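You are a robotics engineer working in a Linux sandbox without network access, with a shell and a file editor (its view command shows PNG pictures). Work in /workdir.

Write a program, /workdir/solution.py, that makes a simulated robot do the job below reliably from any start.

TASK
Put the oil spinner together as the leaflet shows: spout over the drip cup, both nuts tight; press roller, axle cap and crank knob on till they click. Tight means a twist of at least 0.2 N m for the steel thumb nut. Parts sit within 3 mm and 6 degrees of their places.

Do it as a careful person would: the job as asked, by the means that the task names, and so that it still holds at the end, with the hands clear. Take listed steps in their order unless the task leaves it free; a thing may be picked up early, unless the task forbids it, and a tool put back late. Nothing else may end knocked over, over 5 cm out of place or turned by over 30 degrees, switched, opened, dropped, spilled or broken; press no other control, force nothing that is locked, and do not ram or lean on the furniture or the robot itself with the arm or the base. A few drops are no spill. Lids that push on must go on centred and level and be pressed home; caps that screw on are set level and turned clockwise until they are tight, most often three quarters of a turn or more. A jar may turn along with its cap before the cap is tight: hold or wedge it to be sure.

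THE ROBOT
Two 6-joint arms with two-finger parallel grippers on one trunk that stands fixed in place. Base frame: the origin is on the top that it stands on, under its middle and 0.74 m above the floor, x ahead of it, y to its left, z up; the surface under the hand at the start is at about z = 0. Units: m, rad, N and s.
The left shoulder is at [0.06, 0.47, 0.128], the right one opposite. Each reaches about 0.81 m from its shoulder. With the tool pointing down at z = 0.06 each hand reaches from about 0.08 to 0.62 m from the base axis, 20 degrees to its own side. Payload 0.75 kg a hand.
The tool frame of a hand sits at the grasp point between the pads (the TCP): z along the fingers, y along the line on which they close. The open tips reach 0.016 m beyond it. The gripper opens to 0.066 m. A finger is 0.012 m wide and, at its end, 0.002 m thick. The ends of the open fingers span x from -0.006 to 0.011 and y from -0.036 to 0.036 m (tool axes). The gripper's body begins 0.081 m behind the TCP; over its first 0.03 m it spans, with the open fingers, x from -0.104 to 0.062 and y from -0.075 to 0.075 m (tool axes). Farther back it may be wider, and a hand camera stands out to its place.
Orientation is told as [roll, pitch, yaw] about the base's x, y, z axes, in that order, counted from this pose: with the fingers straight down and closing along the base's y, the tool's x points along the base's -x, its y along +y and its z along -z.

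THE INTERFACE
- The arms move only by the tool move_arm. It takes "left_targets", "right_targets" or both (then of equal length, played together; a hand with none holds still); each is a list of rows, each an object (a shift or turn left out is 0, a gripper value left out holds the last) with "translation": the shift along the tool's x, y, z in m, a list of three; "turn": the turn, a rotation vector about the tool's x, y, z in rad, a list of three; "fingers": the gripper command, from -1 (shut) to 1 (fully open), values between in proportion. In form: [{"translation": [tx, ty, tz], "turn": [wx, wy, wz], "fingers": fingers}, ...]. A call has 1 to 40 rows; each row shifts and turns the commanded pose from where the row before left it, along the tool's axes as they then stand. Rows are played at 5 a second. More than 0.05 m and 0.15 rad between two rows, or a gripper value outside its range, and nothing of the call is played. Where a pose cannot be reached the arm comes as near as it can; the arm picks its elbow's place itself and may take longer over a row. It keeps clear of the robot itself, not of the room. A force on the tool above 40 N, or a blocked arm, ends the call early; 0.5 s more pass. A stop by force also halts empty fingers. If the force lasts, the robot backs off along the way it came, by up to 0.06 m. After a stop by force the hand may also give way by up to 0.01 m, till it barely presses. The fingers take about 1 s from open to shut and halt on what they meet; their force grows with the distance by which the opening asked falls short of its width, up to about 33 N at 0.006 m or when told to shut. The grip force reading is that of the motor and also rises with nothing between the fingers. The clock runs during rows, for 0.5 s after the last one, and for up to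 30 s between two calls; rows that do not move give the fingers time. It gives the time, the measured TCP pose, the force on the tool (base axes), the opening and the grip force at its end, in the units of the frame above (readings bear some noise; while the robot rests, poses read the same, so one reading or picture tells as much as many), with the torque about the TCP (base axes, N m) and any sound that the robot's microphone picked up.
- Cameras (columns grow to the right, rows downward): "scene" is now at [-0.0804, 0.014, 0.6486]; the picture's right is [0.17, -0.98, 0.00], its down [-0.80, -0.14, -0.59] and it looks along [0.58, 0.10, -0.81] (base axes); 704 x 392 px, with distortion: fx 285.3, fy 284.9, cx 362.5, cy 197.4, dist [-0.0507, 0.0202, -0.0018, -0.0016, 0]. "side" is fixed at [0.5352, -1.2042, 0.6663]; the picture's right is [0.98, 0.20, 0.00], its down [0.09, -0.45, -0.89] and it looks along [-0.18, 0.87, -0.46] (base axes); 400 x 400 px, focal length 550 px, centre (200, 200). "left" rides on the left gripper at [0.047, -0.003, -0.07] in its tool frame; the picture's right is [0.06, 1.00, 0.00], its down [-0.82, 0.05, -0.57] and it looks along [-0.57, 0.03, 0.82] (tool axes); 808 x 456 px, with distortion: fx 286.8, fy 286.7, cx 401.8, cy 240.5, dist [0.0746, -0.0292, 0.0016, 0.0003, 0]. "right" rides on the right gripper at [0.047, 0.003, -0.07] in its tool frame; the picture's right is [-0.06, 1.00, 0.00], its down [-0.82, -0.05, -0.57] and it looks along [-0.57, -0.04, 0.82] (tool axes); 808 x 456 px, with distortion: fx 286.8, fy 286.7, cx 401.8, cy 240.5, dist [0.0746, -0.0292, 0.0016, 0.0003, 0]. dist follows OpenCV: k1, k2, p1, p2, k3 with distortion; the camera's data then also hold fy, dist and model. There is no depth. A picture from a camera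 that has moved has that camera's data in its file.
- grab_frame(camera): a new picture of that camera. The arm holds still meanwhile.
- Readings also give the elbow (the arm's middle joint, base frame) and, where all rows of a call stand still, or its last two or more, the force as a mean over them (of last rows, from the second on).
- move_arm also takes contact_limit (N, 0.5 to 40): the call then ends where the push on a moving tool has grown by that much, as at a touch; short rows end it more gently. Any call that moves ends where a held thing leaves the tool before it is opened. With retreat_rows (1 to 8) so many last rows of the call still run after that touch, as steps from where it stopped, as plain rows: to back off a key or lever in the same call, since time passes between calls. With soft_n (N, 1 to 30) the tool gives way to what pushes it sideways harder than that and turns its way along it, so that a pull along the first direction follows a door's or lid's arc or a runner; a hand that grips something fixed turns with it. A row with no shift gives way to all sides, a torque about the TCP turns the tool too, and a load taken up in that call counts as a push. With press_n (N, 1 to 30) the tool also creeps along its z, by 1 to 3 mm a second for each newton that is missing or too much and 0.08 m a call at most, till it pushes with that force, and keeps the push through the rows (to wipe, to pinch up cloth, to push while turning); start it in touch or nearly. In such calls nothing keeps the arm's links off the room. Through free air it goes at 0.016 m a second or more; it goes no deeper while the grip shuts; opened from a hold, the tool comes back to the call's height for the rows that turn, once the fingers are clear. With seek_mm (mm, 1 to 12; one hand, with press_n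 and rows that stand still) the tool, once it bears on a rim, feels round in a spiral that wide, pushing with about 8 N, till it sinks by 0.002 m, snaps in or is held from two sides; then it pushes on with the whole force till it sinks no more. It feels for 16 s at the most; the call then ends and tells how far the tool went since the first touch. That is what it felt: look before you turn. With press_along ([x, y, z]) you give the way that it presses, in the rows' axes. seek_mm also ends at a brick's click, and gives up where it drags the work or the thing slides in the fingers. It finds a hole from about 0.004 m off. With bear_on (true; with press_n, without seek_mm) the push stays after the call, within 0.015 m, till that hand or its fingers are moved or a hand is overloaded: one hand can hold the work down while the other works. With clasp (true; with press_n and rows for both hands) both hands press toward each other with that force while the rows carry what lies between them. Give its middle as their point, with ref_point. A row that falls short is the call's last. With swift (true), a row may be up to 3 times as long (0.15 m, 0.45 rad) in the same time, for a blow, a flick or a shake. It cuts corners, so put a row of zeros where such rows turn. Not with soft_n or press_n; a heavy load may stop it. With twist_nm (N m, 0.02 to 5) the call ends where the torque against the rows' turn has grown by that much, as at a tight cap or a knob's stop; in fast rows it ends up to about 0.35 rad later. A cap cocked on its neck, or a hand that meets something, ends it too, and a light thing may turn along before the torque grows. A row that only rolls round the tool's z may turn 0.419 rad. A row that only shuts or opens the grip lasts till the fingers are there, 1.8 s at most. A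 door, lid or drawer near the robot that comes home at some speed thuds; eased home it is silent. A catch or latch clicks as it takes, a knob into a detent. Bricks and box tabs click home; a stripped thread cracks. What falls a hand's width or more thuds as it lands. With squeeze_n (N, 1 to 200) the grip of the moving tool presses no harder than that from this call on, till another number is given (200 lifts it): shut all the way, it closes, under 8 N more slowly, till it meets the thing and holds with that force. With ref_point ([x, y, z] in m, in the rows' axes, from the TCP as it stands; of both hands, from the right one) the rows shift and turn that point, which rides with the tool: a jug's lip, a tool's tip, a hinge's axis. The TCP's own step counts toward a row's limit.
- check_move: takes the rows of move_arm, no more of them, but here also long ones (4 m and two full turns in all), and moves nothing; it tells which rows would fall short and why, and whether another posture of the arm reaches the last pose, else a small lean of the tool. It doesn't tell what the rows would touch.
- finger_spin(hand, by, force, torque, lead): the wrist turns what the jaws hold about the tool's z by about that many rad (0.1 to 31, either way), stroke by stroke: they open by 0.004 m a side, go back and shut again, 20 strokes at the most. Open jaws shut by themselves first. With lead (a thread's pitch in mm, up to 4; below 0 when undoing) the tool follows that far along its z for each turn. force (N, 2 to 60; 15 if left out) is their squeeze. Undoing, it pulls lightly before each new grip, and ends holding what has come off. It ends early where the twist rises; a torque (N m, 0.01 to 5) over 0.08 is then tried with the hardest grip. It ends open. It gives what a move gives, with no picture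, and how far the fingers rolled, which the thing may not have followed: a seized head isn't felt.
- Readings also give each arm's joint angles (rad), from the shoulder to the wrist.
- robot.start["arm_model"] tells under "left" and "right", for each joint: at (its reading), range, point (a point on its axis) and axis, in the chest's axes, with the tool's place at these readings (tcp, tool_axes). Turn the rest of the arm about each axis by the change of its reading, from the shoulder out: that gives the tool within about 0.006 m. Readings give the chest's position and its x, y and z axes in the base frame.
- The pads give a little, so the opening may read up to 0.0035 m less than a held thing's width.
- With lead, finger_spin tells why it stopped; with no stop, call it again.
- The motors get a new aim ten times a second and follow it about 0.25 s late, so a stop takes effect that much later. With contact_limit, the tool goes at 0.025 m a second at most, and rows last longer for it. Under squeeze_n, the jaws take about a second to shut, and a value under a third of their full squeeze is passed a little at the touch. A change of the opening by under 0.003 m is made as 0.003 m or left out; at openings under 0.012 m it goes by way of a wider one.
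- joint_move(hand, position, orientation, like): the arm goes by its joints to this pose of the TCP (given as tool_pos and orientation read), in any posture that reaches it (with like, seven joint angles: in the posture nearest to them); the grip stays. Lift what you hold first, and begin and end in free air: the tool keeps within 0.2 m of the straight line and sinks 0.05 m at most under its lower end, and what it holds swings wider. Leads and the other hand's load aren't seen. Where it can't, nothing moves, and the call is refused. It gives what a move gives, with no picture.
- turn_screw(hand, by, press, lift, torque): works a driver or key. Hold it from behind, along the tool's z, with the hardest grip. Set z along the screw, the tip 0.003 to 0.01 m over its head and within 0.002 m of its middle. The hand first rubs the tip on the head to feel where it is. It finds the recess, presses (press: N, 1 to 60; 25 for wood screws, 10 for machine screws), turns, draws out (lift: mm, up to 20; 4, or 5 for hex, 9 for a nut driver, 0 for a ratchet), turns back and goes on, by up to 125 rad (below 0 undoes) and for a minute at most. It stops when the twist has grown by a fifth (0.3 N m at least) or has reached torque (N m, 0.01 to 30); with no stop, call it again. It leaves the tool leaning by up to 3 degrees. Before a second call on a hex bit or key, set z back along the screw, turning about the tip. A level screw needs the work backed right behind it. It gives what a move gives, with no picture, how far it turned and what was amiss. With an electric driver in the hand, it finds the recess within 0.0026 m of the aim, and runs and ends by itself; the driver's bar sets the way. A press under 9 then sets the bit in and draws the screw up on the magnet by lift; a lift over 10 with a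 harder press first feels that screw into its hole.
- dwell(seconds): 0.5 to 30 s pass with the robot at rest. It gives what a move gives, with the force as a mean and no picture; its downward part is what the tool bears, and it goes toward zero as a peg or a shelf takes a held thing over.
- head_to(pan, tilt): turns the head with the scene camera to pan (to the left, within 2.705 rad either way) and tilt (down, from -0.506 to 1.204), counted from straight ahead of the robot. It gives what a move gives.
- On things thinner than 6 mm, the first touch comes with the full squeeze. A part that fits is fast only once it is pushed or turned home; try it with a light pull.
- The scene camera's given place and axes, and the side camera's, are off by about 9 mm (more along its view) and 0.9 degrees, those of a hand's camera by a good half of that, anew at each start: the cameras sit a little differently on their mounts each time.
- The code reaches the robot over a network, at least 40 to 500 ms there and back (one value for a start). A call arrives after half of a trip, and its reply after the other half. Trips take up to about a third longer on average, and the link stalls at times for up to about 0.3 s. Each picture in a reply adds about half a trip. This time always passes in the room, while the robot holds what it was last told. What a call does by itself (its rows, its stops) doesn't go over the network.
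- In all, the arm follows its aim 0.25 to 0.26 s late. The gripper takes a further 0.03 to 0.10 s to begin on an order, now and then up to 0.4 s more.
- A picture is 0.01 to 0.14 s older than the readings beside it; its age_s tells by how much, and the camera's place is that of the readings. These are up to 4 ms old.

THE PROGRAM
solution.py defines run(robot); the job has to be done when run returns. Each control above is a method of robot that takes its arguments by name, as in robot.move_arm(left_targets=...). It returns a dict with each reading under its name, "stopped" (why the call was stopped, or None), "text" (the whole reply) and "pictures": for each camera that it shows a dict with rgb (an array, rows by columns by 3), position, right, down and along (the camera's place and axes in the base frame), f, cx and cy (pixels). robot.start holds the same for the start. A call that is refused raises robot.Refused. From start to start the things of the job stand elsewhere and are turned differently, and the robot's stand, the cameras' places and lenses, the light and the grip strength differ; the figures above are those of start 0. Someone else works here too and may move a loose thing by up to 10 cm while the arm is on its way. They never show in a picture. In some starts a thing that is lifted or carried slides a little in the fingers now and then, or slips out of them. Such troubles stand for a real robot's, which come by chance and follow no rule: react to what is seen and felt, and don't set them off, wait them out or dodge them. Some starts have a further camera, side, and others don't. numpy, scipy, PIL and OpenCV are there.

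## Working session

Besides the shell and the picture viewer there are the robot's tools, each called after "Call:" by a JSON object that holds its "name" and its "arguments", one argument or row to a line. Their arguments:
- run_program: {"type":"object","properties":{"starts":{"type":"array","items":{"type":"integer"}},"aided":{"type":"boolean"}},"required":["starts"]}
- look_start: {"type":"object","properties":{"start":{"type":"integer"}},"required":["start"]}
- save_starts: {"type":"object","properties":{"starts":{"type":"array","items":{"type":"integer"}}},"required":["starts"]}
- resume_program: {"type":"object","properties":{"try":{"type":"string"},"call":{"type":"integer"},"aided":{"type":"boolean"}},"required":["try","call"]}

Start 0 reads:
time_s: 0.0
left_tool_pos: [0.282, 0.0679, 0.2662]
left_orientation: [0.012, 0.007, 0.0]
left_contact_force: [0.2, 0.9, 0.0]
left_wrist_torque: [-0.08, -0.04, 0.01]
left_grip_width: 0.0659
left_finger_force: 0.0
left_joint angles: [1.066, 0.414, 0.0, 0.862, 0.002, 1.88, 1.066]
left_elbow: [0.1453, 0.3171, 0.3791]
right_tool_pos: [0.2918, -0.2007, 0.3128]
right_orientation: [-0.005, 0.007, 0.003]
right_contact_force: [-0.5, 0.0, -0.5]
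right_wrist_torque: [-0.04, -0.07, 0.01]
right_grip_width: 0.0659
right_finger_force: 0.1
right_joint angles: [0.859, 0.035, 0.0, 1.243, 0.002, 1.873, 0.855]
right_elbow: [0.106, -0.4171, 0.4261]
chest position: [0.0001, -0.0, 0.128]
chest axes: [[1.0, 0.0004, 0.0], [-0.0004, 1.0, 0.0], [0.0, 0.0, 1.0]]
head pan, tilt: [0.173, 0.941]
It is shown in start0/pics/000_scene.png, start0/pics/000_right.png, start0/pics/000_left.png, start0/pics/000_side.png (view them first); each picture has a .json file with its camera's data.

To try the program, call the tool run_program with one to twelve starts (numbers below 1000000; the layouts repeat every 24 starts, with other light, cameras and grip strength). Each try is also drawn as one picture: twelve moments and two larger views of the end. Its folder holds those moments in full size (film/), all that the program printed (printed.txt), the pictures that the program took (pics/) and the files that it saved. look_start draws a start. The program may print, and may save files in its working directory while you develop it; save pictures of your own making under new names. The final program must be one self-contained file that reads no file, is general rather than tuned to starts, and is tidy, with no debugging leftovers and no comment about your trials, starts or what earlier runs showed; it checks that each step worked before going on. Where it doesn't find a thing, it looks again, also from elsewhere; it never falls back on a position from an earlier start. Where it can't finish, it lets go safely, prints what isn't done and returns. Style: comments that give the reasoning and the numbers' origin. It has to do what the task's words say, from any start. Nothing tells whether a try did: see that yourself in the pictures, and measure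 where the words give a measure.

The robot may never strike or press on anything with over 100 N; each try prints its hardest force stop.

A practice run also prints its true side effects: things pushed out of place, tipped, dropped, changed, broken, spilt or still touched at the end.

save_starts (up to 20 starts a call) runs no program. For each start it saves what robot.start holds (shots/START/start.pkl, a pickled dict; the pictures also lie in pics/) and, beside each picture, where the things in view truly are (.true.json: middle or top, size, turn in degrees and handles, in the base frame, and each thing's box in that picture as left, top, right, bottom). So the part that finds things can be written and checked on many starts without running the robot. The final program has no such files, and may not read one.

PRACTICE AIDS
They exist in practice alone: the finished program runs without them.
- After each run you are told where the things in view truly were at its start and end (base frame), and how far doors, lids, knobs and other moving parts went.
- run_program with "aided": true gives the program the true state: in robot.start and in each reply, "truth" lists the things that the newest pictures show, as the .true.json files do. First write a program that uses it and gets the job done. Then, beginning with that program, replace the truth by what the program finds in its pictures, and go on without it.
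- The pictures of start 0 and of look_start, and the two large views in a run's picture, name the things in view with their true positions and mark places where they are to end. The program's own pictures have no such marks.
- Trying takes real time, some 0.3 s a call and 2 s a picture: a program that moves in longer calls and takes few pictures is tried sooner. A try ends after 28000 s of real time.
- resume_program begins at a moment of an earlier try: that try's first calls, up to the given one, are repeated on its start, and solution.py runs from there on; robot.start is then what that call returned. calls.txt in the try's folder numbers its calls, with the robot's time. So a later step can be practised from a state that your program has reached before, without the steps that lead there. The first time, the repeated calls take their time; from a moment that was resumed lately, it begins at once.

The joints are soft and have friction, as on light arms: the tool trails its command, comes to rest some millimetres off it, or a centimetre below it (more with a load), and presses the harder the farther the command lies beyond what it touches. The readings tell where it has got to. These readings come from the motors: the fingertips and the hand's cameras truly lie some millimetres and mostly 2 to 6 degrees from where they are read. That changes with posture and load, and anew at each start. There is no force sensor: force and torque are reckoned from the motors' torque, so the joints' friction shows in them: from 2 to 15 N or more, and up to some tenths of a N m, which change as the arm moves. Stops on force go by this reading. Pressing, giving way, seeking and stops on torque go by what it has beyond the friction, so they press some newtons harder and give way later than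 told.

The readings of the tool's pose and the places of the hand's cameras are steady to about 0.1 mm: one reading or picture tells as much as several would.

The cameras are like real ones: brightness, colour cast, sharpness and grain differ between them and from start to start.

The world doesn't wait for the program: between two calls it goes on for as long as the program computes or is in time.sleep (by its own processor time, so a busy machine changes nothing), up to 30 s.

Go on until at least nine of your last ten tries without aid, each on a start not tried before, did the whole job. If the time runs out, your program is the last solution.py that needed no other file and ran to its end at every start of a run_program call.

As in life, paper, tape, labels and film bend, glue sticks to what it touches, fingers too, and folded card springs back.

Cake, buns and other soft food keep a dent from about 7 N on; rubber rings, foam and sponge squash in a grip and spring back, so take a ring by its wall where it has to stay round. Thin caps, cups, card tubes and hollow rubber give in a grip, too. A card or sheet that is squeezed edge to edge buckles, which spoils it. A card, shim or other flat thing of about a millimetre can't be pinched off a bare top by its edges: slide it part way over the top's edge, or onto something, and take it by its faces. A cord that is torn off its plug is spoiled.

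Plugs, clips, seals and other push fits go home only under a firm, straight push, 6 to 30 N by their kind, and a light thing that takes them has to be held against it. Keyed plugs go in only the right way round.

```bash
cd /workdir; ls -laR . | head -50; nproc; free -g; python3 -c "import numpy, scipy, cv2, PIL; print(numpy.__version__, scipy.__version__, cv2.__version__, PIL.__version__)"; python3 --version
```

```text
.:
total 16
drwxr-xr-x  4 agent agent 4096 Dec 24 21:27 .
drwxr-xr-x 22 root  root  4096 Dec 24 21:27 ..
drwxr-xr-x  2 agent agent 4096 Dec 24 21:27 pics
drwxr-xr-x  3 agent agent 4096 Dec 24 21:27 start0

./pics:
total 8
drwxr-xr-x 2 agent agent 4096 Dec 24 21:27 .
drwxr-xr-x 4 agent agent 4096 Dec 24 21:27 ..

./start0:
total 12
drwxr-xr-x 3 agent agent 4096 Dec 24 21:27 .
drwxr-xr-x 4 agent agent 4096 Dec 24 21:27 ..
drwxr-xr-x 2 agent agent 4096 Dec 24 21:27 pics

./start0/pics:
total 1544
drwxr-xr-x 2 agent agent   4096 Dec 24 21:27 .
drwxr-xr-x 3 agent agent   4096 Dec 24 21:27 ..
-rw-r--r-- 1 agent agent    275 Jan  1  1970 000_left.json
-rw-r--r-- 1 agent agent 434638 Jan  1  1970 000_left.png
-rw-r--r-- 1 agent agent    279 Jan  1  1970 000_right.json
-rw-r--r-- 1 agent agent 419974 Jan  1  1970 000_right.png
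-rw-r--r-- 1 agent agent    276 Jan  1  1970 000_scene.json
-rw-r--r-- 1 agent agent 408638 Jan  1  1970 000_scene.png
-rw-r--r-- 1 agent agent    193 Jan  1  1970 000_side.json
-rw-r--r-- 1 agent agent 283342 Jan  1  1970 000_side.png
2
               total        used        free      shared  buff/cache   available
Mem:               3           0           3           0           0           3
Swap:              0           0           0
2.3.5 1.16.1 4.12.0 12.3.0
Python 3.13.15
```

View /workdir/start0/pics/000_scene.png

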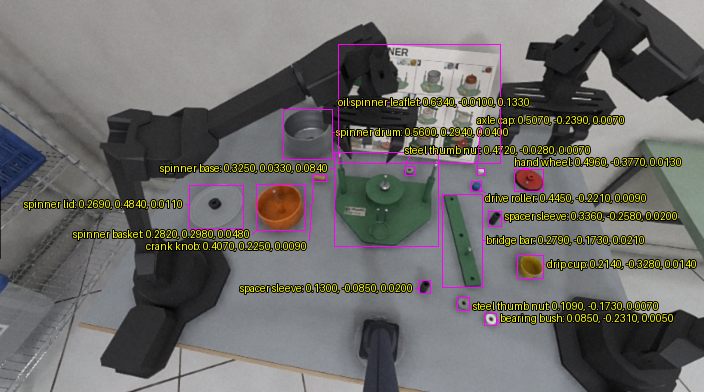

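View /workdir/start0/pics/000_right.png

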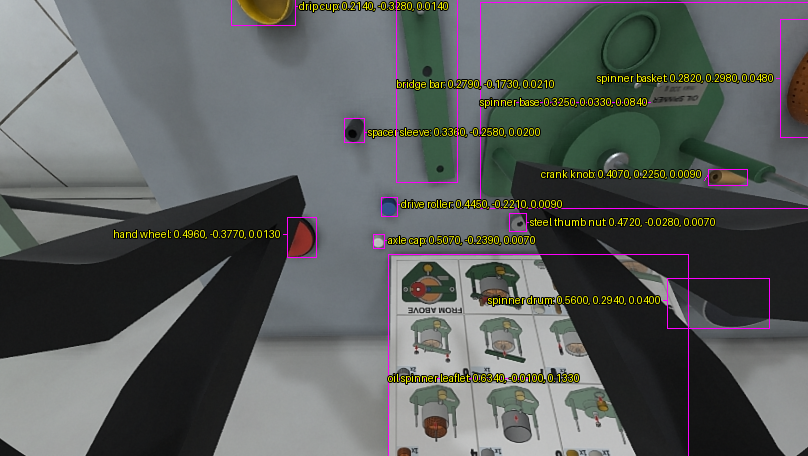

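View /workdir/start0/pics/000_left.png

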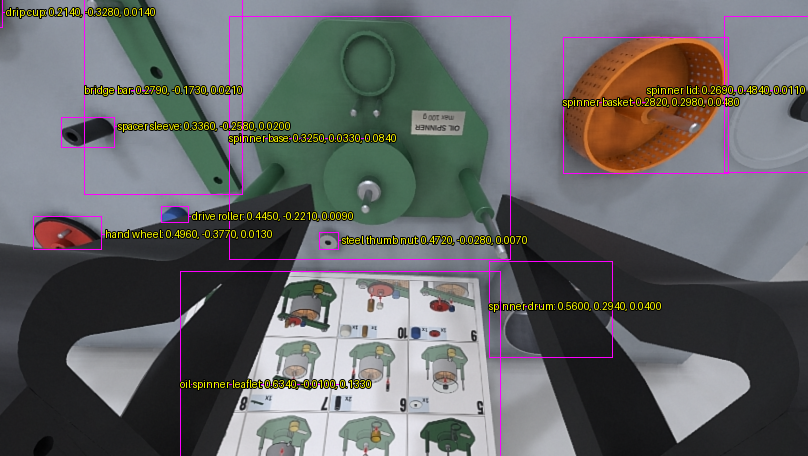

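View /workdir/start0/pics/000_side.png

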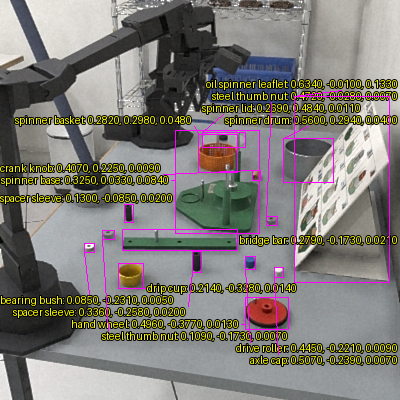

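Call:
{"name": "save_starts", "arguments": {
  "starts": [0,1,2,3,4,5,6,7,8,9,10,11]
}}

```text
shots/0: start.pkl, pics/000_scene.true.json, pics/000_right.true.json, pics/000_left.true.json, pics/000_side.true.json
shots/1: start.pkl, pics/000_scene.true.json, pics/000_right.true.json, pics/000_left.true.json, pics/000_side.true.json
shots/2: start.pkl, pics/000_scene.true.json, pics/000_right.true.json, pics/000_left.true.json, pics/000_side.true.json
shots/3: start.pkl, pics/000_scene.true.json, pics/000_right.true.json, pics/000_left.true.json, pics/000_side.true.json
shots/4: start.pkl, pics/000_scene.true.json, pics/000_right.true.json, pics/000_left.true.json, pics/000_side.true.json
shots/5: start.pkl, pics/000_scene.true.json, pics/000_right.true.json, pics/000_left.true.json, pics/000_side.true.json
shots/6: start.pkl, pics/000_scene.true.json, pics/000_right.true.json, pics/000_left.true.json, pics/000_side.true.json
shots/7: start.pkl, pics/000_scene.true.json, pics/000_right.true.json, pics/000_left.true.json, pics/000_side.true.json
shots/8: start.pkl, pics/000_scene.true.json, pics/000_right.true.json, pics/000_left.true.json, pics/000_side.true.json
shots/9: start.pkl, pics/000_scene.true.json, pics/000_right.true.json, pics/000_left.true.json, pics/000_side.true.json
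shots/10: start.pkl, pics/000_scene.true.json, pics/000_right.true.json, pics/000_left.true.json, pics/000_side.true.json
shots/11: start.pkl, pics/000_scene.true.json, pics/000_right.true.json, pics/000_left.true.json, pics/000_side.true.json
```

```bash
cd /workdir; cat start0/pics/*.json; ls -R shots | head -30
```

```text
{"position": [0.2343, 0.0644, 0.337], "right": [-0.0601, 0.9981, 0.0141], "down": [0.8207, 0.0413, 0.5699], "along": [0.5683, 0.0458, -0.8216], "f": 286.8, "cx": 401.8, "cy": 240.5, "fy": 286.7, "dist": [0.0746, -0.0292, 0.0016, 0.0003, 0], "model": "radial", "age_s": 0.075}{"position": [0.2454, -0.1986, 0.3839], "right": [0.0574, 0.9984, -0.0053], "down": [0.8208, -0.0442, 0.5695], "along": [0.5684, -0.0371, -0.8219], "f": 286.8, "cx": 401.8, "cy": 240.5, "fy": 286.7, "dist": [0.0746, -0.0292, 0.0016, 0.0003, 0], "model": "radial", "age_s": 0.089}{"position": [-0.0804, 0.014, 0.6486], "right": [0.1731, -0.9849, 0.0], "down": [-0.7958, -0.1399, -0.5892], "along": [0.5803, 0.102, -0.808], "f": 285.3, "cx": 362.5, "cy": 197.4, "fy": 284.9, "dist": [-0.0507, 0.0202, -0.0018, -0.0016, 0], "model": "radial", "age_s": 0.077}{"position": [0.5352, -1.2042, 0.6663], "right": [0.9798, 0.2, 0.0], "down": [0.0911, -0.4462, -0.8903], "along": [-0.178, 0.8723, -0.4554], "f": 549.5, "cx": 200.0, "cy": 200.0, "age_s": 0.08}shots:
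0
1
10
11
2
3
4
5
6
7
8
9

shots/0:
pics
start.pkl

shots/0/pics:
000_left.json
000_left.png
000_left.true.json
000_right.json
000_right.png
000_right.true.json
000_scene.json
000_scene.png
000_scene.true.json
000_side.json
000_side.png
```

```bash
cd /workdir; cat shots/0/pics/000_scene.true.json; echo; python3 -c "
import pickle
s=pickle.load(open('shots/0/start.pkl','rb'))
for k,v in s.items():
    if k=='pictures':
        for c,p in v.items(): print(c,{a:(b if a!='rgb' else b.shape) for a,b in p.items()})
    else: print(k,':',v)
"
```

```text
{"time_s": 0.0, "things": [{"name": "spinner base", "centre": [0.325, 0.033, 0.084], "size": [0.26, 0.202, 0.168], "yaw": -88.0, "tilt": 0, "foot_top_z": [0.0, 0.168], "box": [334, 152, 438, 246]}, {"name": "drip cup", "centre": [0.214, -0.328, 0.014], "size": [0.05, 0.05, 0.028], "yaw": -37.0, "tilt": 0, "foot_top_z": [0.0, 0.028], "box": [517, 255, 543, 278]}, {"name": "bearing bush", "centre": [0.085, -0.231, 0.005], "size": [0.022, 0.022, 0.01], "yaw": 82.0, "tilt": 0, "foot_top_z": [0.0, 0.01], "box": [484, 313, 496, 325]}, {"name": "spinner drum", "centre": [0.56, 0.294, 0.04], "size": [0.14, 0.166, 0.08], "yaw": 95.0, "tilt": 0, "foot_top_z": [0.0, 0.08], "box": [283, 109, 332, 159]}, {"name": "spinner basket", "centre": [0.282, 0.298, 0.048], "size": [0.116, 0.116, 0.096], "yaw": -85.0, "tilt": 0, "foot_top_z": [0.0, 0.096], "box": [256, 184, 305, 230]}, {"name": "spinner lid", "centre": [0.269, 0.484, 0.011], "size": [0.144, 0.144, 0.021], "yaw": 159.0, "tilt": 0, "foot_top_z": [0.0, 0.021], "box": [189, 185, 243, 228]}, {"name": "spacer sleeve", "centre": [0.13, -0.085, 0.02], "size": [0.018, 0.018, 0.04], "yaw": -131.0, "tilt": 0, "foot_top_z": [0.0, 0.04], "box": [419, 280, 430, 293]}, {"name": "spacer sleeve", "centre":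 [0.336, -0.258, 0.02], "size": [0.018, 0.018, 0.04], "yaw": 61.0, "tilt": 0, "foot_top_z": [0.0, 0.04], "box": [488, 211, 501, 226]}, {"name": "bridge bar", "centre": [0.279, -0.173, 0.021], "size": [0.256, 0.036, 0.041], "yaw": -169.0, "tilt": 0, "foot_top_z": [0.0, 0.041], "box": [442, 194, 482, 287]}, {"name": "hand wheel", "centre": [0.496, -0.377, 0.013], "size": [0.08, 0.08, 0.025], "yaw": 146.0, "tilt": 0, "foot_top_z": [0.0, 0.025], "box": [514, 169, 543, 191]}, {"name": "steel thumb nut", "centre": [0.109, -0.173, 0.007], "size": [0.026, 0.026, 0.014], "yaw": -112.0, "tilt": 0, "foot_top_z": [0.0, 0.014], "box": [457, 297, 469, 310]}, {"name": "steel thumb nut", "centre": [0.472, -0.028, 0.007], "size": [0.026, 0.026, 0.014], "yaw": -40.0, "tilt": 0, "foot_top_z": [0.0, 0.014], "box": [405, 166, 414, 175]}, {"name": "drive roller", "centre": [0.445, -0.221, 0.009], "size": [0.022, 0.022, 0.018], "yaw": -32.0, "tilt": 0, "foot_top_z": [0.0, 0.018], "box": [471, 181, 481, 191]}, {"name": "axle cap", "centre": [0.507, -0.239, 0.007], "size": [0.018, 0.018, 0.013], "yaw": 174.0, "tilt": 0, "foot_top_z": [0.0, 0.013], "box": [477, 168, 484, 175]}, {"name": "crank knob", "centre": [0.407, 0.225, 0.009], "size": [0.018, 0.018, 0.036], "yaw": 86.0, "tilt": 90, "foot_top_z": [0.0, 0.018], "box": [313, 174, 326, 181]}, {"name": "oil spinner leaflet", "centre": [0.634, -0.01, 0.133], "size": [0.42, 0.193, 0.265], "yaw": -90.0, "tilt": 0, "foot_top_z": [0.0, 0.265], "box": [338, 44, 500, 163]}]}
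stopped : None
text : time_s: 0.0
left_tool_pos: [0.282, 0.0679, 0.2662]
left_orientation: [0.012, 0.007, 0.0]
left_contact_force: [0.2, 0.9, 0.0]
left_wrist_torque: [-0.08, -0.04, 0.01]
left_grip_width: 0.0659
left_finger_force: 0.0
left_joint angles: [1.066, 0.414, 0.0, 0.862, 0.002, 1.88, 1.066]
left_elbow: [0.1453, 0.3171, 0.3791]
right_tool_pos: [0.2918, -0.2007, 0.3128]
right_orientation: [-0.005, 0.007, 0.003]
right_contact_force: [-0.5, 0.0, -0.5]
right_wrist_torque: [-0.04, -0.07, 0.01]
right_grip_width: 0.0659
right_finger_force: 0.1
right_joint angles: [0.859, 0.035, 0.0, 1.243, 0.002, 1.873, 0.855]
right_elbow: [0.106, -0.4171, 0.4261]
chest position: [0.0001, -0.0, 0.128]
chest axes: [[1.0, 0.0004, 0.0], [-0.0004, 1.0, 0.0], [0.0, 0.0, 1.0]]
head pan, tilt: [0.173, 0.941]
time_s : 0.0
left_tool_pos : [0.282, 0.0679, 0.2662]
left_orientation : [0.012, 0.007, 0.0]
left_contact_force : [0.2, 0.9, 0.0]
left_wrist_torque : [-0.08, -0.04, 0.01]
left_grip_width : 0.0659
left_finger_force : 0.0
left_joint angles : [1.066, 0.414, 0.0, 0.862, 0.002, 1.88, 1.066]
left_elbow : [0.1453, 0.3171, 0.3791]
right_tool_pos : [0.2918, -0.2007, 0.3128]
right_orientation : [-0.005, 0.007, 0.003]
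right_contact_force : [-0.5, 0.0, -0.5]
right_wrist_torque : [-0.04, -0.07, 0.01]
right_grip_width : 0.0659
right_finger_force : 0.1
right_joint angles : [0.859, 0.035, 0.0, 1.243, 0.002, 1.873, 0.855]
right_elbow : [0.106, -0.4171, 0.4261]
chest position : [0.0001, -0.0, 0.128]
chest axes : [[1.0, 0.0004, 0.0], [-0.0004, 1.0, 0.0], [0.0, 0.0, 1.0]]
head pan, tilt : [0.173, 0.941]
scene {'position': array([-0.0804,  0.014 ,  0.6486]), 'right': array([ 0.1731, -0.9849,  0.    ]), 'down': array([-0.7958, -0.1399, -0.5892]), 'along': array([ 0.5803,  0.102 , -0.808 ]), 'f': 285.3, 'cx': 362.5, 'cy': 197.4, 'fy': 284.9, 'dist': array([-0.0507,  0.0202, -0.0018, -0.0016,  0.    ]), 'model': 'radial', 'age_s': 0.077, 'rgb': (392, 704, 3)}
right {'position': array([ 0.2454, -0.1986,  0.3839]), 'right': array([ 0.0574,  0.9984, -0.0053]), 'down': array([ 0.8208, -0.0442,  0.5695]), 'along': array([ 0.5684, -0.0371, -0.8219]), 'f': 286.8, 'cx': 401.8, 'cy': 240.5, 'fy': 286.7, 'dist': array([ 0.0746, -0.0292,  0.0016,  0.0003,  0.    ]), 'model': 'radial', 'age_s': 0.089, 'rgb': (456, 808, 3)}
left {'position': array([0.2343, 0.0644, 0.337 ]), 'right': array([-0.0601,  0.9981,  0.0141]), 'down': array([0.8207, 0.0413, 0.5699]), 'along': array([ 0.5683,  0.0458, -0.8216]), 'f': 286.8, 'cx': 401.8, 'cy': 240.5, 'fy': 286.7, 'dist': array([ 0.0746, -0.0292,  0.0016,  0.0003,  0.    ]), 'model': 'radial', 'age_s': 0.075, 'rgb': (456, 808, 3)}
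side {'position': array([ 0.5352, -1.2042,  0.6663]), 'right': array([0.9798, 0.2   , 0.    ]), 'down': array([ 0.0911, -0.4462, -0.8903]), 'along': array([-0.178 ,  0.8723, -0.4554]), 'f': 549.5, 'cx': 200.0, 'cy': 200.0, 'age_s': 0.08, 'rgb': (400, 400, 3)}
arm_model : {'left': {'at': [1.06622, 0.41364, 0.0, 0.86202, 0.00105, 1.88059, 1.06587], 'range': [[-3.05433, 3.05433], [-1.81514, 1.22173], [0.0, 0.0], [0.03491, 3.10669], [-3.05433, 3.05433], [-1.8326, 2.19911], [-3.05433, 3.05433]], 'point': [[0.06, 0.47, -0.048], [0.06, 0.47, 0.0], [0.06, 0.47, 0.0], [0.1447, 0.3167, 0.2508], [0.2372, 0.1492, 0.309], [0.2834, 0.0655, 0.3381], [0.2826, 0.0667, 0.2333]], 'axis': [[0.0, 0.0, -1.0], [0.8754, 0.4834, 0.0], [0.0, 0.0, 0.0], [0.8754, 0.4834, 0.0], [-0.4625, 0.8375, -0.2909], [0.8755, 0.4832, -0.001], [0.0079, -0.0123, 0.9999]], 'slides': [False, False, False, False, False, False, False], 'tcp': [0.2819, 0.0679, 0.1383], 'tool_axes': [[-1.0, -0.0002, 0.0071], [-0.0001, 0.9999, 0.0123], [-0.0071, 0.0123, -0.9999]]}, 'right': {'at': [0.85835, 0.03438, 0.0, 1.24337, 0.00227, 1.87361, 0.85591], 'range': [[-3.05433, 3.05433], [-1.81514, 1.22173], [0.0, 0.0], [0.03491, 3.10669], [-3.05433, 3.05433], [-1.8326, 2.19911], [-3.05433, 3.05433]], 'point': [[0.06, -0.47, -0.048], [0.06, -0.47, 0.0], [0.06, -0.47, 0.0], [0.1057, -0.4171, 0.2978], [0.2308, -0.2722, 0.3556], [0.2934, -0.1998, 0.3845], [0.2926, -0.2004, 0.2797]], 'axis': [[0.0, 0.0, 1.0], [-0.7568, 0.6537, 0.0], [0.0, 0.0, 0.0], [-0.7568, 0.6537, 0.0], [0.6258, 0.7245, 0.2888], [-0.7572, 0.6532, 0.0022], [-0.008, -0.006, -1.0]], 'slides': [False, False, False, False, False, False, False], 'tcp': [0.2919, -0.201, 0.1847], 'tool_axes': [[-1.0, -0.0024, 0.0073], [-0.0024, 1.0, -0.006], [-0.0072, -0.006, -1.0]]}}
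```

```bash
cd /workdir; mkdir -p dev; cat > dev/base0.py <<'EOF'
import numpy as np, time, pickle
from scipy.spatial.transform import Rotation as Rot
R0=np.diag([-1.,1.,-1.])
def rpy2R(o): return Rot.from_euler('xyz',o).as_matrix()@R0
def R2rpy(R): return Rot.from_matrix(R@R0.T).as_euler('xyz')
class Arm:
    def __init__(s,robot,hand):
        s.r=robot; s.h=hand; s.last=robot.start
        s.p=np.array(robot.start[hand+'_tool_pos']); s.R=rpy2R(robot.start[hand+'_orientation'])
    def meas(s): return np.array(s.last[s.h+'_tool_pos']), rpy2R(s.last[s.h+'_orientation'])
    def go(s,p,R,fingers=None,step=0.04,astep=0.12,hold=1,**kw):
        p=np.array(p,float)
        rv=Rot.from_matrix(s.R.T@R).as_rotvec()
        n=max(1,int(np.ceil(max(np.linalg.norm(p-s.p)/step,np.linalg.norm(rv)/astep))))
        rows=[];Rc=s.R.copy()
        for i in range(n):
            row={'translation':list(Rc.T@(p-s.p)/n),'turn':list(rv/n)}
            if fingers is not None: row['fingers']=fingers
            rows.append(row); Rc=Rc@Rot.from_rotvec(rv/n).as_matrix()
        rows+= [{'translation':[0,0,0]}]*hold
        s.last=s.r.move_arm(**{s.h+'_targets':rows},**kw)
        s.p=p;s.R=R
        m,Rm=s.meas()
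        print(s.h,'cmd',p.round(4),'err',((m-p)*1000).round(1),'aerr',np.degrees(Rot.from_matrix(Rm@R.T).as_rotvec()).round(2),'F',s.last[s.h+'_contact_force'],'stop',s.last['stopped'],'t',s.last['time_s'],list(s.last['pictures']))
        return s.last
EOF
cat dev/base0.py > solution.py; cat >> solution.py <<'EOF'
def run(robot):
    L=Arm(robot,'left');Rr=Arm(robot,'right')
    r=Rr.go([0.25,-0.40,0.33],R0)
    print(r['text'])
    r=L.go([0.25,0.40,0.33],R0)
    robot.grab_frame(camera='scene')
    r=robot.head_to(pan=0,tilt=0.7)
    print(r['text'])
    robot.grab_frame(camera='scene')
    for y in (0.12,0.0,-0.12):
      for (x,z) in ((0.50,0.25),(0.53,0.33)):
        L.go([x,y,z],rpy2R([0,-0.3,0]))
        robot.grab_frame(camera='left')
EOF
```

```text
(no output)
```

Call:
{"name": "run_program", "arguments": {
  "starts": [0],
  "aided": true
}}

```text
start 0: the program ran to its end; ended at 13 s after 17 calls; force stops 0; side effects: none; picture: runs/002_start0/film.png
truly, at the start (base frame, m): spinner base middle [0.325, 0.033, 0.084], turned -88.0 degrees; drip cup middle [0.214, -0.328, 0.014], turned -37.0 degrees; bearing bush middle [0.085, -0.231, 0.005], turned 82.0 degrees; spinner drum middle [0.56, 0.294, 0.04], turned 95.0 degrees; spinner basket middle [0.282, 0.298, 0.048], turned -85.0 degrees; spinner lid middle [0.269, 0.484, 0.011], turned 159.0 degrees; spacer sleeve middle [0.13, -0.085, 0.02], turned -131.0 degrees; spacer sleeve middle [0.336, -0.258, 0.02], turned 61.0 degrees; bridge bar middle [0.279, -0.173, 0.021], turned -169.0 degrees; hand wheel middle [0.496, -0.377, 0.013], turned 146.0 degrees; steel thumb nut middle [0.109, -0.173, 0.007], turned -112.0 degrees; steel thumb nut middle [0.472, -0.028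, 0.007], turned -40.0 degrees; drive roller middle [0.445, -0.221, 0.009], turned -32.0 degrees; axle cap middle [0.507, -0.239, 0.007], turned 174.0 degrees; crank knob middle [0.407, 0.225, 0.009], turned 86.0 degrees; oil spinner leaflet middle [0.634, -0.01, 0.133], turned -90.0 degrees
truly, at the end (base frame, m): spinner base middle [0.325, 0.033, 0.084], turned -88.0 degrees; drip cup middle [0.214, -0.328, 0.014], turned -37.0 degrees; bearing bush middle [0.085, -0.231, 0.005], turned 82.0 degrees; spinner drum middle [0.56, 0.294, 0.04], turned 95.0 degrees; spinner basket middle [0.282, 0.298, 0.048], turned -85.0 degrees; spinner lid middle [0.269, 0.484, 0.011], turned 159.0 degrees; spacer sleeve middle [0.13, -0.085, 0.02], turned -131.0 degrees; spacer sleeve middle [0.336, -0.258, 0.02], turned 61.0 degrees; bridge bar middle [0.279, -0.173, 0.021], turned -169.0 degrees; hand wheel middle [0.496, -0.377, 0.013], turned 146.0 degrees; steel thumb nut middle [0.109, -0.173, 0.007], turned -112.0 degrees; steel thumb nut middle [0.472, -0.028, 0.007], turned -40.0 degrees; drive roller middle [0.445, -0.221, 0.009], turned -32.0 degrees; axle cap middle [0.507, -0.239, 0.007], turned 174.0 degrees; crank knob middle [0.407, 0.225, 0.009], turned 86.0 degrees; oil spinner leaflet middle [0.634, -0.01, 0.133], turned -90.0 degrees
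 0.25 -0.4   0.33] err [ 2.  -2.1  0.6] aerr [ 0.23  0.11 -0.11] F [9.2, 4.4, 8.1] stop None t 2.0 []
time_s: 2.0
left_tool_pos: [0.2817, 0.0683, 0.2663]
left_orientation: [0.014, 0.009, 0.0]
left_contact_force: [0.6, -0.7, 0.8]
left_wrist_torque: [0.26, 0.09, 0.01]
left_grip_width: 0.0659
left_finger_force: 0.0
left_joint angles: [1.066, 0.414, 0.0, 0.862, 0.002, 1.883, 1.066]
left_elbow: [0.1453, 0.3171, 0.3791]
right_tool_pos: [0.252, -0.4021, 0.3306]
right_orientation: [0.004, 0.002, -0.002]
right_contact_force: [9.2, 4.4, 8.1]
right_wrist_torque: [-0.03, -0.26, -0.08]
right_grip_width: 0.0659
right_finger_force: 0.2
right_joint angles: [0.337, -0.449, 0.0, 1.658, 0.005, 1.934, 0.34]
right_elbow: [-0.0119, -0.4951, 0.4239]
right joints allow a turn about the tool's z of: [2.618, -3.316]
chest position: [0.0001, -0.0, 0.128]
chest axes: [[1.0, 0.0, 0.0], [0.0, 1.0, 0.0], [0.0, 0.0, 1.0]]
head pan, tilt: [0.173, 0.941]
left cmd [0.25 0.4  0.33] err [ 3.3  2.2 -0.9] aerr [-0.69  0.29  0.  ] F [6.4, -3.4, 4.6] stop None t 4.6 []
time_s: 5.9
left_tool_pos: [0.2531, 0.4024, 0.3291]
left_orientation: [-0.012, 0.007, 0.002]
left_contact_force: [5.5, -2.8, 2.7]
left_wrist_torque: [0.0, -0.3, 0.09]
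left_grip_width: 0.0659
left_finger_force: 0.0
left_joint angles: [0.323, -0.447, 0.0, 1.663, 0.016, 1.93, 0.33]
left_elbow: [-0.0119, 0.494, 0.4239]
right_tool_pos: [0.2512, -0.4025, 0.3299]
right_orientation: [0.005, 0.003, -0.004]
right_contact_force: [7.4, 4.3, 6.2]
right_wrist_torque: [-0.07, -0.09, -0.06]
right_grip_width: 0.0659
right_finger_force: 0.1
right_joint angles: [0.333, -0.452, 0.0, 1.662, 0.007, 1.934, 0.337]
right_elbow: [-0.0131, -0.495, 0.4241]
chest position: [0.0001, -0.0, 0.128]
chest axes: [[1.0, 0.0, 0.0], [0.0, 1.0, 0.0], [0.0, 0.0, 1.0]]
head pan, tilt: [0.002, 0.7]
left cmd [0.5  0.12 0.25] err [-0.5  0.4  2.9] aerr [-0.49  0.28  0.25] F [-7.8, 8.4, -4.0] stop None t 8.9 []
left cmd [0.53 0.12 0.33] err [-30.5   0.5 -76.1] aerr [-0.49  0.17  0.25] F [-4.5, 5.1, -1.3] stop None t 9.8 []
left cmd [0.5  0.   0.25] err [ -6.8 101.7  -8.7] aerr [-0.66  0.17  0.03] F [-2.8, 2.9, 0.9] stop None t 10.7 []
left cmd [0.53 0.   0.33] err [-36.5 102.  -88.3] aerr [-0.66 -0.    0.14] F [-1.8, 3.2, 0.6] stop None t 11.6 []
left cmd [ 0.5  -0.12  0.25] err [-11.2 213.5 -13. ] aerr [-0.71  0.11 -0.1 ] F [-1.9, 2.3, 3.2] stop None t 12.4 []
left cmd [ 0.53 -0.12  0.33] err [-41.1 213.4 -93.2] aerr [-0.71 -0.   -0.11] F [-2.0, 2.2, 2.1] stop None t 13.3 []
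```

```bash
cd /workdir; ls runs/002_start0 runs/002_start0/*/; cat runs/002_start0/calls.txt | cut -c1-200
```

```text
runs/002_start0:
calls.txt
film
film.png
pics
printed.txt
solution.py

runs/002_start0/film/:
00_0s.png
01_0s.png
02_5s.png
03_5s.png
04_5s.png
05_6s.png
06_6s.png
07_12s.png
08_12s.png
09_12s.png
10_13s.png
11_13s.png

runs/002_start0/pics/:
000_left.json
000_left.png
000_right.json
000_right.png
000_scene.json
000_scene.png
000_side.json
000_side.png
003_scene.json
003_scene.png
005_scene.json
005_scene.png
007_left.json
007_left.png
009_left.json
009_left.png
011_left.json
011_left.png
014_left.json
014_left.png
016_left.json
016_left.png
018_left.json
018_left.png
1 2.0 s move_arm
2 4.6 s move_arm
3 4.7 s grab_frame
4 5.9 s head_to
5 6.0 s grab_frame
6 8.9 s move_arm
7 8.9 s grab_frame
8 9.8 s move_arm
9 9.9 s grab_frame
10 10.7 s move_arm
11 10.8 s grab_frame
12 11.6 s move_arm
13 11.6 s grab_frame
14 12.4 s move_arm
15 12.5 s grab_frame
16 13.3 s move_arm
17 13.4 s grab_frame
```

```bash
cd /workdir; cat > dev/up.py <<'EOF'
import sys,cv2
# usage: up.py in out scale [x0 y0 x1 y1] [rot]
a=sys.argv
im=cv2.imread(a[1]); s=float(a[3])
if len(a)>=8: x0,y0,x1,y1=map(int,a[4:8]); im=im[y0:y1,x0:x1]
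if a[-1]=='rot': im=im[::-1,::-1]
cv2.imwrite(a[2],cv2.resize(im,None,fx=s,fy=s,interpolation=cv2.INTER_CUBIC))
EOF
python3 dev/up.py runs/002_start0/pics/009_left.png /tmp/a.png 1.5 rot; python3 dev/up.py runs/002_start0/pics/005_scene.png /tmp/b.png 2
```

```text
(no output)
```

View /tmp/a.png

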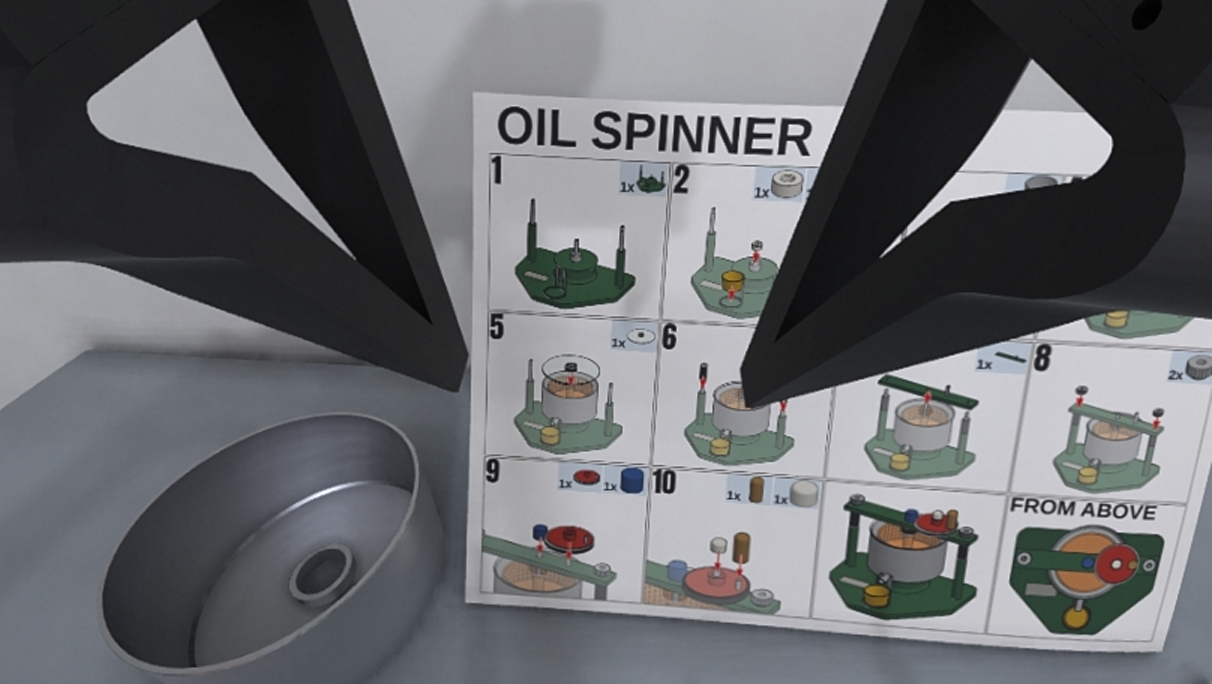

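View /tmp/b.png

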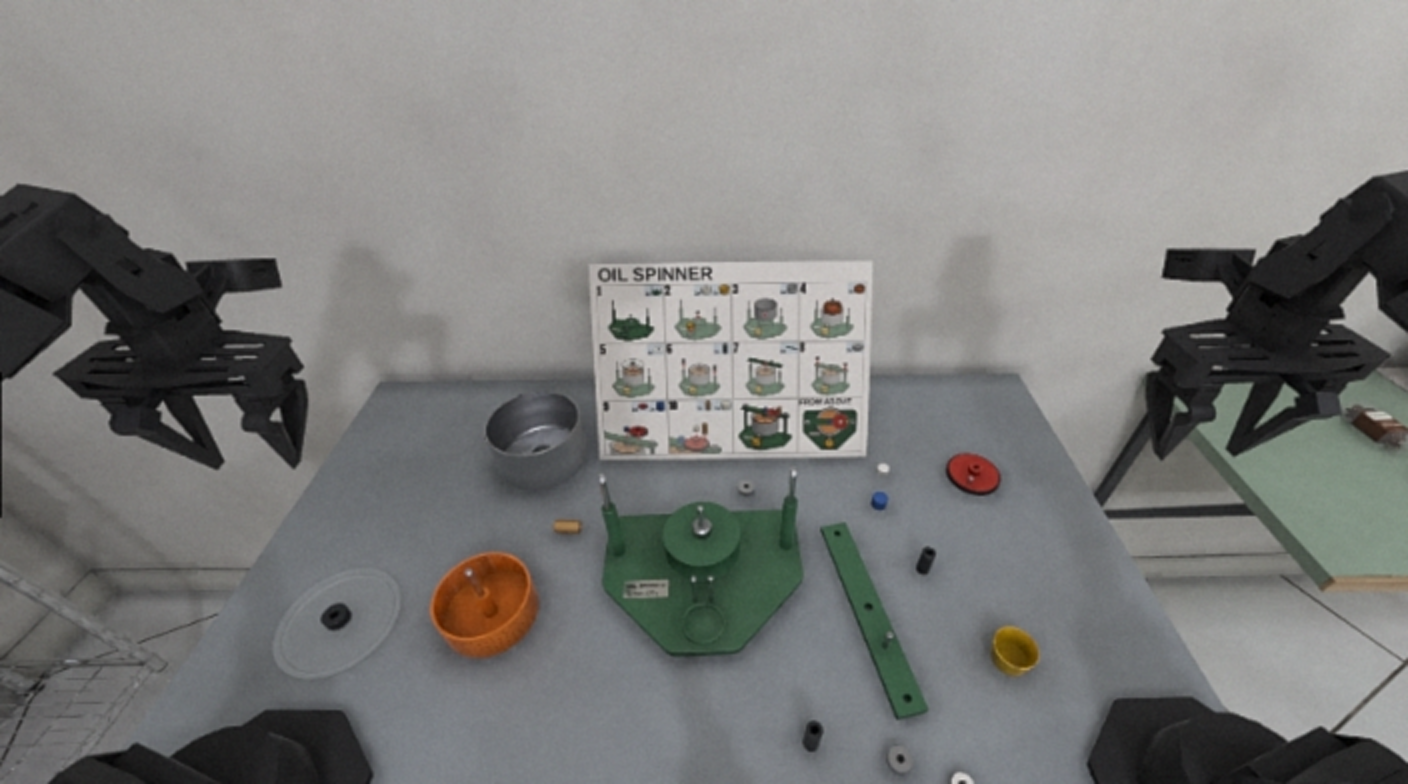

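```bash
cd /workdir; python3 - <<'EOF'
import cv2,numpy as np,json,glob,pickle
ims=[cv2.imread(f'shots/{i}/pics/000_scene.png') for i in range(1,7)]
print([i.shape for i in ims])
cv2.imwrite('/tmp/a.png',np.vstack([np.hstack(ims[i:i+2]) for i in (0,2,4)]))
for i in range(12):
    th={}
    t=json.load(open(f'shots/{i}/pics/000_scene.true.json'))['things']
    s=pickle.load(open(f'shots/{i}/start.pkl','rb'))
    print(i,list(s['pictures']),s['left_tool_pos'],s['right_tool_pos'],s['arm_model']['left']['point'][1],s['chest position'])
    print('   ','; '.join(f"{x['name'].split()[-1]} {x['centre'][0]:.2f},{x['centre'][1]:.2f}"+(f" y{x['yaw']:.0f}" if x['name'].split()[-1] in('base','bar','leaflet','drum') else '')+(f" T{x['tilt']}" if x['tilt'] else '') for x in t))
EOF
```

```text
[(392, 704, 3), (392, 704, 3), (392, 704, 3), (392, 704, 3), (392, 704, 3), (392, 704, 3)]
0 ['scene', 'right', 'left', 'side'] [0.282, 0.0679, 0.2662] [0.2918, -0.2007, 0.3128] [0.06, 0.47, 0.0] [0.0001, -0.0, 0.128]
    base 0.33,0.03 y-88; cup 0.21,-0.33; bush 0.09,-0.23; drum 0.56,0.29 y95; basket 0.28,0.30; lid 0.27,0.48; sleeve 0.13,-0.09; sleeve 0.34,-0.26; bar 0.28,-0.17 y-169; wheel 0.50,-0.38; nut 0.11,-0.17; nut 0.47,-0.03; roller 0.45,-0.22; cap 0.51,-0.24; knob 0.41,0.23 T90; leaflet 0.63,-0.01 y-90
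1 ['scene', 'right', 'left', 'side'] [0.3344, 0.1168, 0.2248] [0.307, -0.1771, 0.271] [0.06, 0.47, 0.0] [-0.0, 0.0001, 0.128]
    base 0.25,0.00 y-90; cup 0.23,-0.21; bush 0.37,-0.38; drum 0.46,0.35 y-4; basket 0.23,0.24; lid 0.50,0.54; sleeve 0.46,-0.22; sleeve 0.49,-0.14; bar 0.58,-0.39 y79; wheel 0.09,-0.33; nut 0.49,0.07; nut 0.30,-0.30; roller 0.42,0.00; cap 0.43,-0.17; knob 0.27,0.40 T90; leaflet 0.63,-0.01 y-90
2 ['scene', 'right', 'left', 'side'] [0.3232, 0.145, 0.2243] [0.3655, -0.2039, 0.224] [0.06, 0.47, 0.0] [-0.0, 0.0, 0.1281]
    base 0.33,0.05 y-90; cup 0.22,-0.14; bush 0.17,-0.34; drum 0.58,0.32 y-78; basket 0.23,0.28; lid 0.57,0.54; sleeve 0.27,-0.35; sleeve 0.17,-0.28; bar 0.43,-0.31 y163; wheel 0.42,-0.18; nut 0.15,0.05; nut 0.05,-0.22; roller 0.48,-0.08; cap 0.21,-0.34; knob 0.38,0.24 T90; leaflet 0.63,-0.01 y-90
3 ['scene', 'right', 'left', 'side'] [0.29, 0.0105, 0.2224] [0.2761, -0.2225, 0.3311] [0.06, 0.47, 0.0] [-0.0001, -0.0001, 0.1279]
    base 0.33,-0.05 y-90; cup 0.40,-0.36; bush 0.23,-0.48; drum 0.58,0.34 y172; basket 0.13,0.06; lid 0.38,0.39; sleeve 0.17,-0.37; sleeve 0.21,-0.38; bar 0.50,-0.33 y-87; wheel 0.42,-0.52; nut 0.20,-0.07; nut 0.29,-0.23; roller 0.48,-0.14; cap 0.33,-0.32; knob 0.14,0.34 T90; leaflet 0.63,-0.11 y-90
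4 ['scene', 'right', 'left', 'side'] [0.3474, 0.0695, 0.2228] [0.3297, -0.3142, 0.2609] [0.06, 0.47, 0.0] [-0.0, 0.0001, 0.1278]
    base 0.23,0.05 y-90; cup 0.00,-0.33; bush 0.43,-0.30; drum 0.40,0.32 y-160; basket 0.20,0.29; lid 0.40,0.51; sleeve 0.20,-0.35; sleeve 0.04,-0.14; bar 0.36,-0.23 y-98; wheel 0.24,-0.19; nut 0.28,-0.28; nut 0.17,-0.30; roller 0.27,-0.33; cap 0.06,-0.29; knob 0.38,0.12 T90; leaflet 0.53,-0.01 y-90
5 ['scene', 'right', 'left', 'side'] [0.364, 0.2059, 0.2254] [0.326, -0.1384, 0.2253] [0.06, 0.47, 0.0] [0.0003, 0.0001, 0.1281]
    base 0.24,0.03 y-20; cup 0.23,-0.25; bush 0.40,-0.28; drum 0.56,0.35 y-33; basket 0.28,0.26; lid 0.23,0.49; sleeve 0.11,-0.27; sleeve 0.17,-0.18; bar 0.47,-0.24 y-83; wheel 0.37,-0.17; nut 0.17,-0.38; nut 0.34,-0.42; roller 0.49,0.08; cap 0.12,-0.34; knob 0.42,0.30 T90; leaflet 0.63,-0.01 y-91
6 ['scene', 'right', 'left', 'side'] [0.3242, 0.143, 0.2244] [0.3167, -0.1594, 0.2631] [0.06, 0.47, 0.0] [0.0, 0.0, 0.1282]
    base 0.34,0.02 y-88; cup 0.16,0.03; bush 0.22,-0.37; drum 0.47,0.31 y-165; basket 0.24,0.30; lid 0.47,0.54; sleeve 0.49,0.00; sleeve 0.18,-0.05; bar 0.51,-0.36 y-44; wheel 0.36,-0.18; nut 0.28,-0.17; nut 0.28,-0.29; roller 0.29,-0.34; cap 0.30,-0.44; knob 0.63,0.36 T90; leaflet 0.63,-0.01 y-90
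7 ['scene', 'right', 'left', 'side'] [0.3454, 0.0783, 0.2243] [0.3661, -0.2023, 0.2252] [0.06, 0.47, 0.0] [-0.0, -0.0002, 0.128]
    base 0.29,0.03 y90; cup 0.04,-0.12; bush 0.16,-0.04; drum 0.47,0.35 y-142; basket 0.19,0.31; lid 0.30,0.48; sleeve 0.52,-0.29; sleeve 0.19,-0.30; bar 0.52,-0.35 y-2; wheel 0.38,-0.20; nut 0.03,-0.20; nut 0.49,-0.41; roller 0.30,-0.35; cap 0.45,-0.01; knob 0.43,0.51 T90; leaflet 0.63,-0.01 y-90
8 ['scene', 'right', 'left', 'side'] [0.3196, 0.1543, 0.2585] [0.3393, -0.1016, 0.2242] [0.06, 0.47, 0.0] [-0.0002, -0.0, 0.128]
    base 0.34,0.03 y-89; cup 0.47,-0.26; bush 0.27,-0.33; drum 0.52,0.31 y-103; basket 0.33,0.26; lid 0.28,0.51; sleeve 0.04,-0.12; sleeve 0.35,-0.30; bar 0.57,-0.37 y-102; wheel 0.26,-0.18; nut 0.47,-0.16; nut 0.45,-0.38; roller 0.48,-0.05; cap 0.20,-0.31; knob 0.46,0.53 T90; leaflet 0.63,-0.01 y-90
9 ['scene', 'right', 'left', 'side'] [0.3372, 0.1096, 0.2244] [0.3128, -0.1662, 0.2246] [0.06, 0.47, 0.0] [-0.0002, 0.0001, 0.1281]
    base 0.40,0.07 y-82; cup 0.11,-0.07; bush 0.25,-0.04; drum 0.57,0.31 y89; basket 0.18,0.21; lid 0.31,0.48; sleeve 0.42,-0.16; sleeve 0.24,-0.11; bar 0.20,-0.33 y177; wheel 0.41,-0.23; nut 0.31,-0.27; nut 0.52,-0.28; roller 0.37,-0.35; cap 0.17,-0.20; knob 0.48,0.44 T90; leaflet 0.63,-0.01 y-90
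10 ['scene', 'right', 'left', 'side'] [0.3394, 0.1023, 0.2247] [0.3508, -0.2288, 0.2471] [0.06, 0.47, 0.0] [-0.0001, -0.0001, 0.1282]
    base 0.38,-0.02 y2; cup 0.09,-0.21; bush 0.61,-0.29; drum 0.48,0.32 y-172; basket 0.28,0.26; lid 0.27,0.49; sleeve 0.50,-0.34; sleeve 0.15,-0.15; bar 0.53,-0.40 y-175; wheel 0.40,-0.24; nut 0.31,-0.34; nut 0.25,-0.47; roller 0.20,-0.19; cap 0.21,-0.13; knob 0.61,0.42 T90; leaflet 0.63,-0.01 y-90
11 ['scene', 'right', 'left', 'side'] [0.3241, 0.1445, 0.2588] [0.3602, -0.213, 0.2248] [0.06, 0.47, 0.0] [-0.0001, 0.0001, 0.1281]
    base 0.28,0.05 y-90; cup 0.43,-0.29; bush 0.31,-0.11; drum 0.39,0.30 y-172; basket 0.06,0.17; lid 0.43,0.50; sleeve 0.08,-0.02; sleeve 0.39,-0.36; bar 0.44,-0.09 y-95; wheel 0.31,-0.19; nut 0.23,-0.21; nut 0.07,-0.14; roller 0.14,-0.27; cap 0.37,-0.42; knob 0.44,0.15 T90; leaflet 0.58,-0.01 y-90
```

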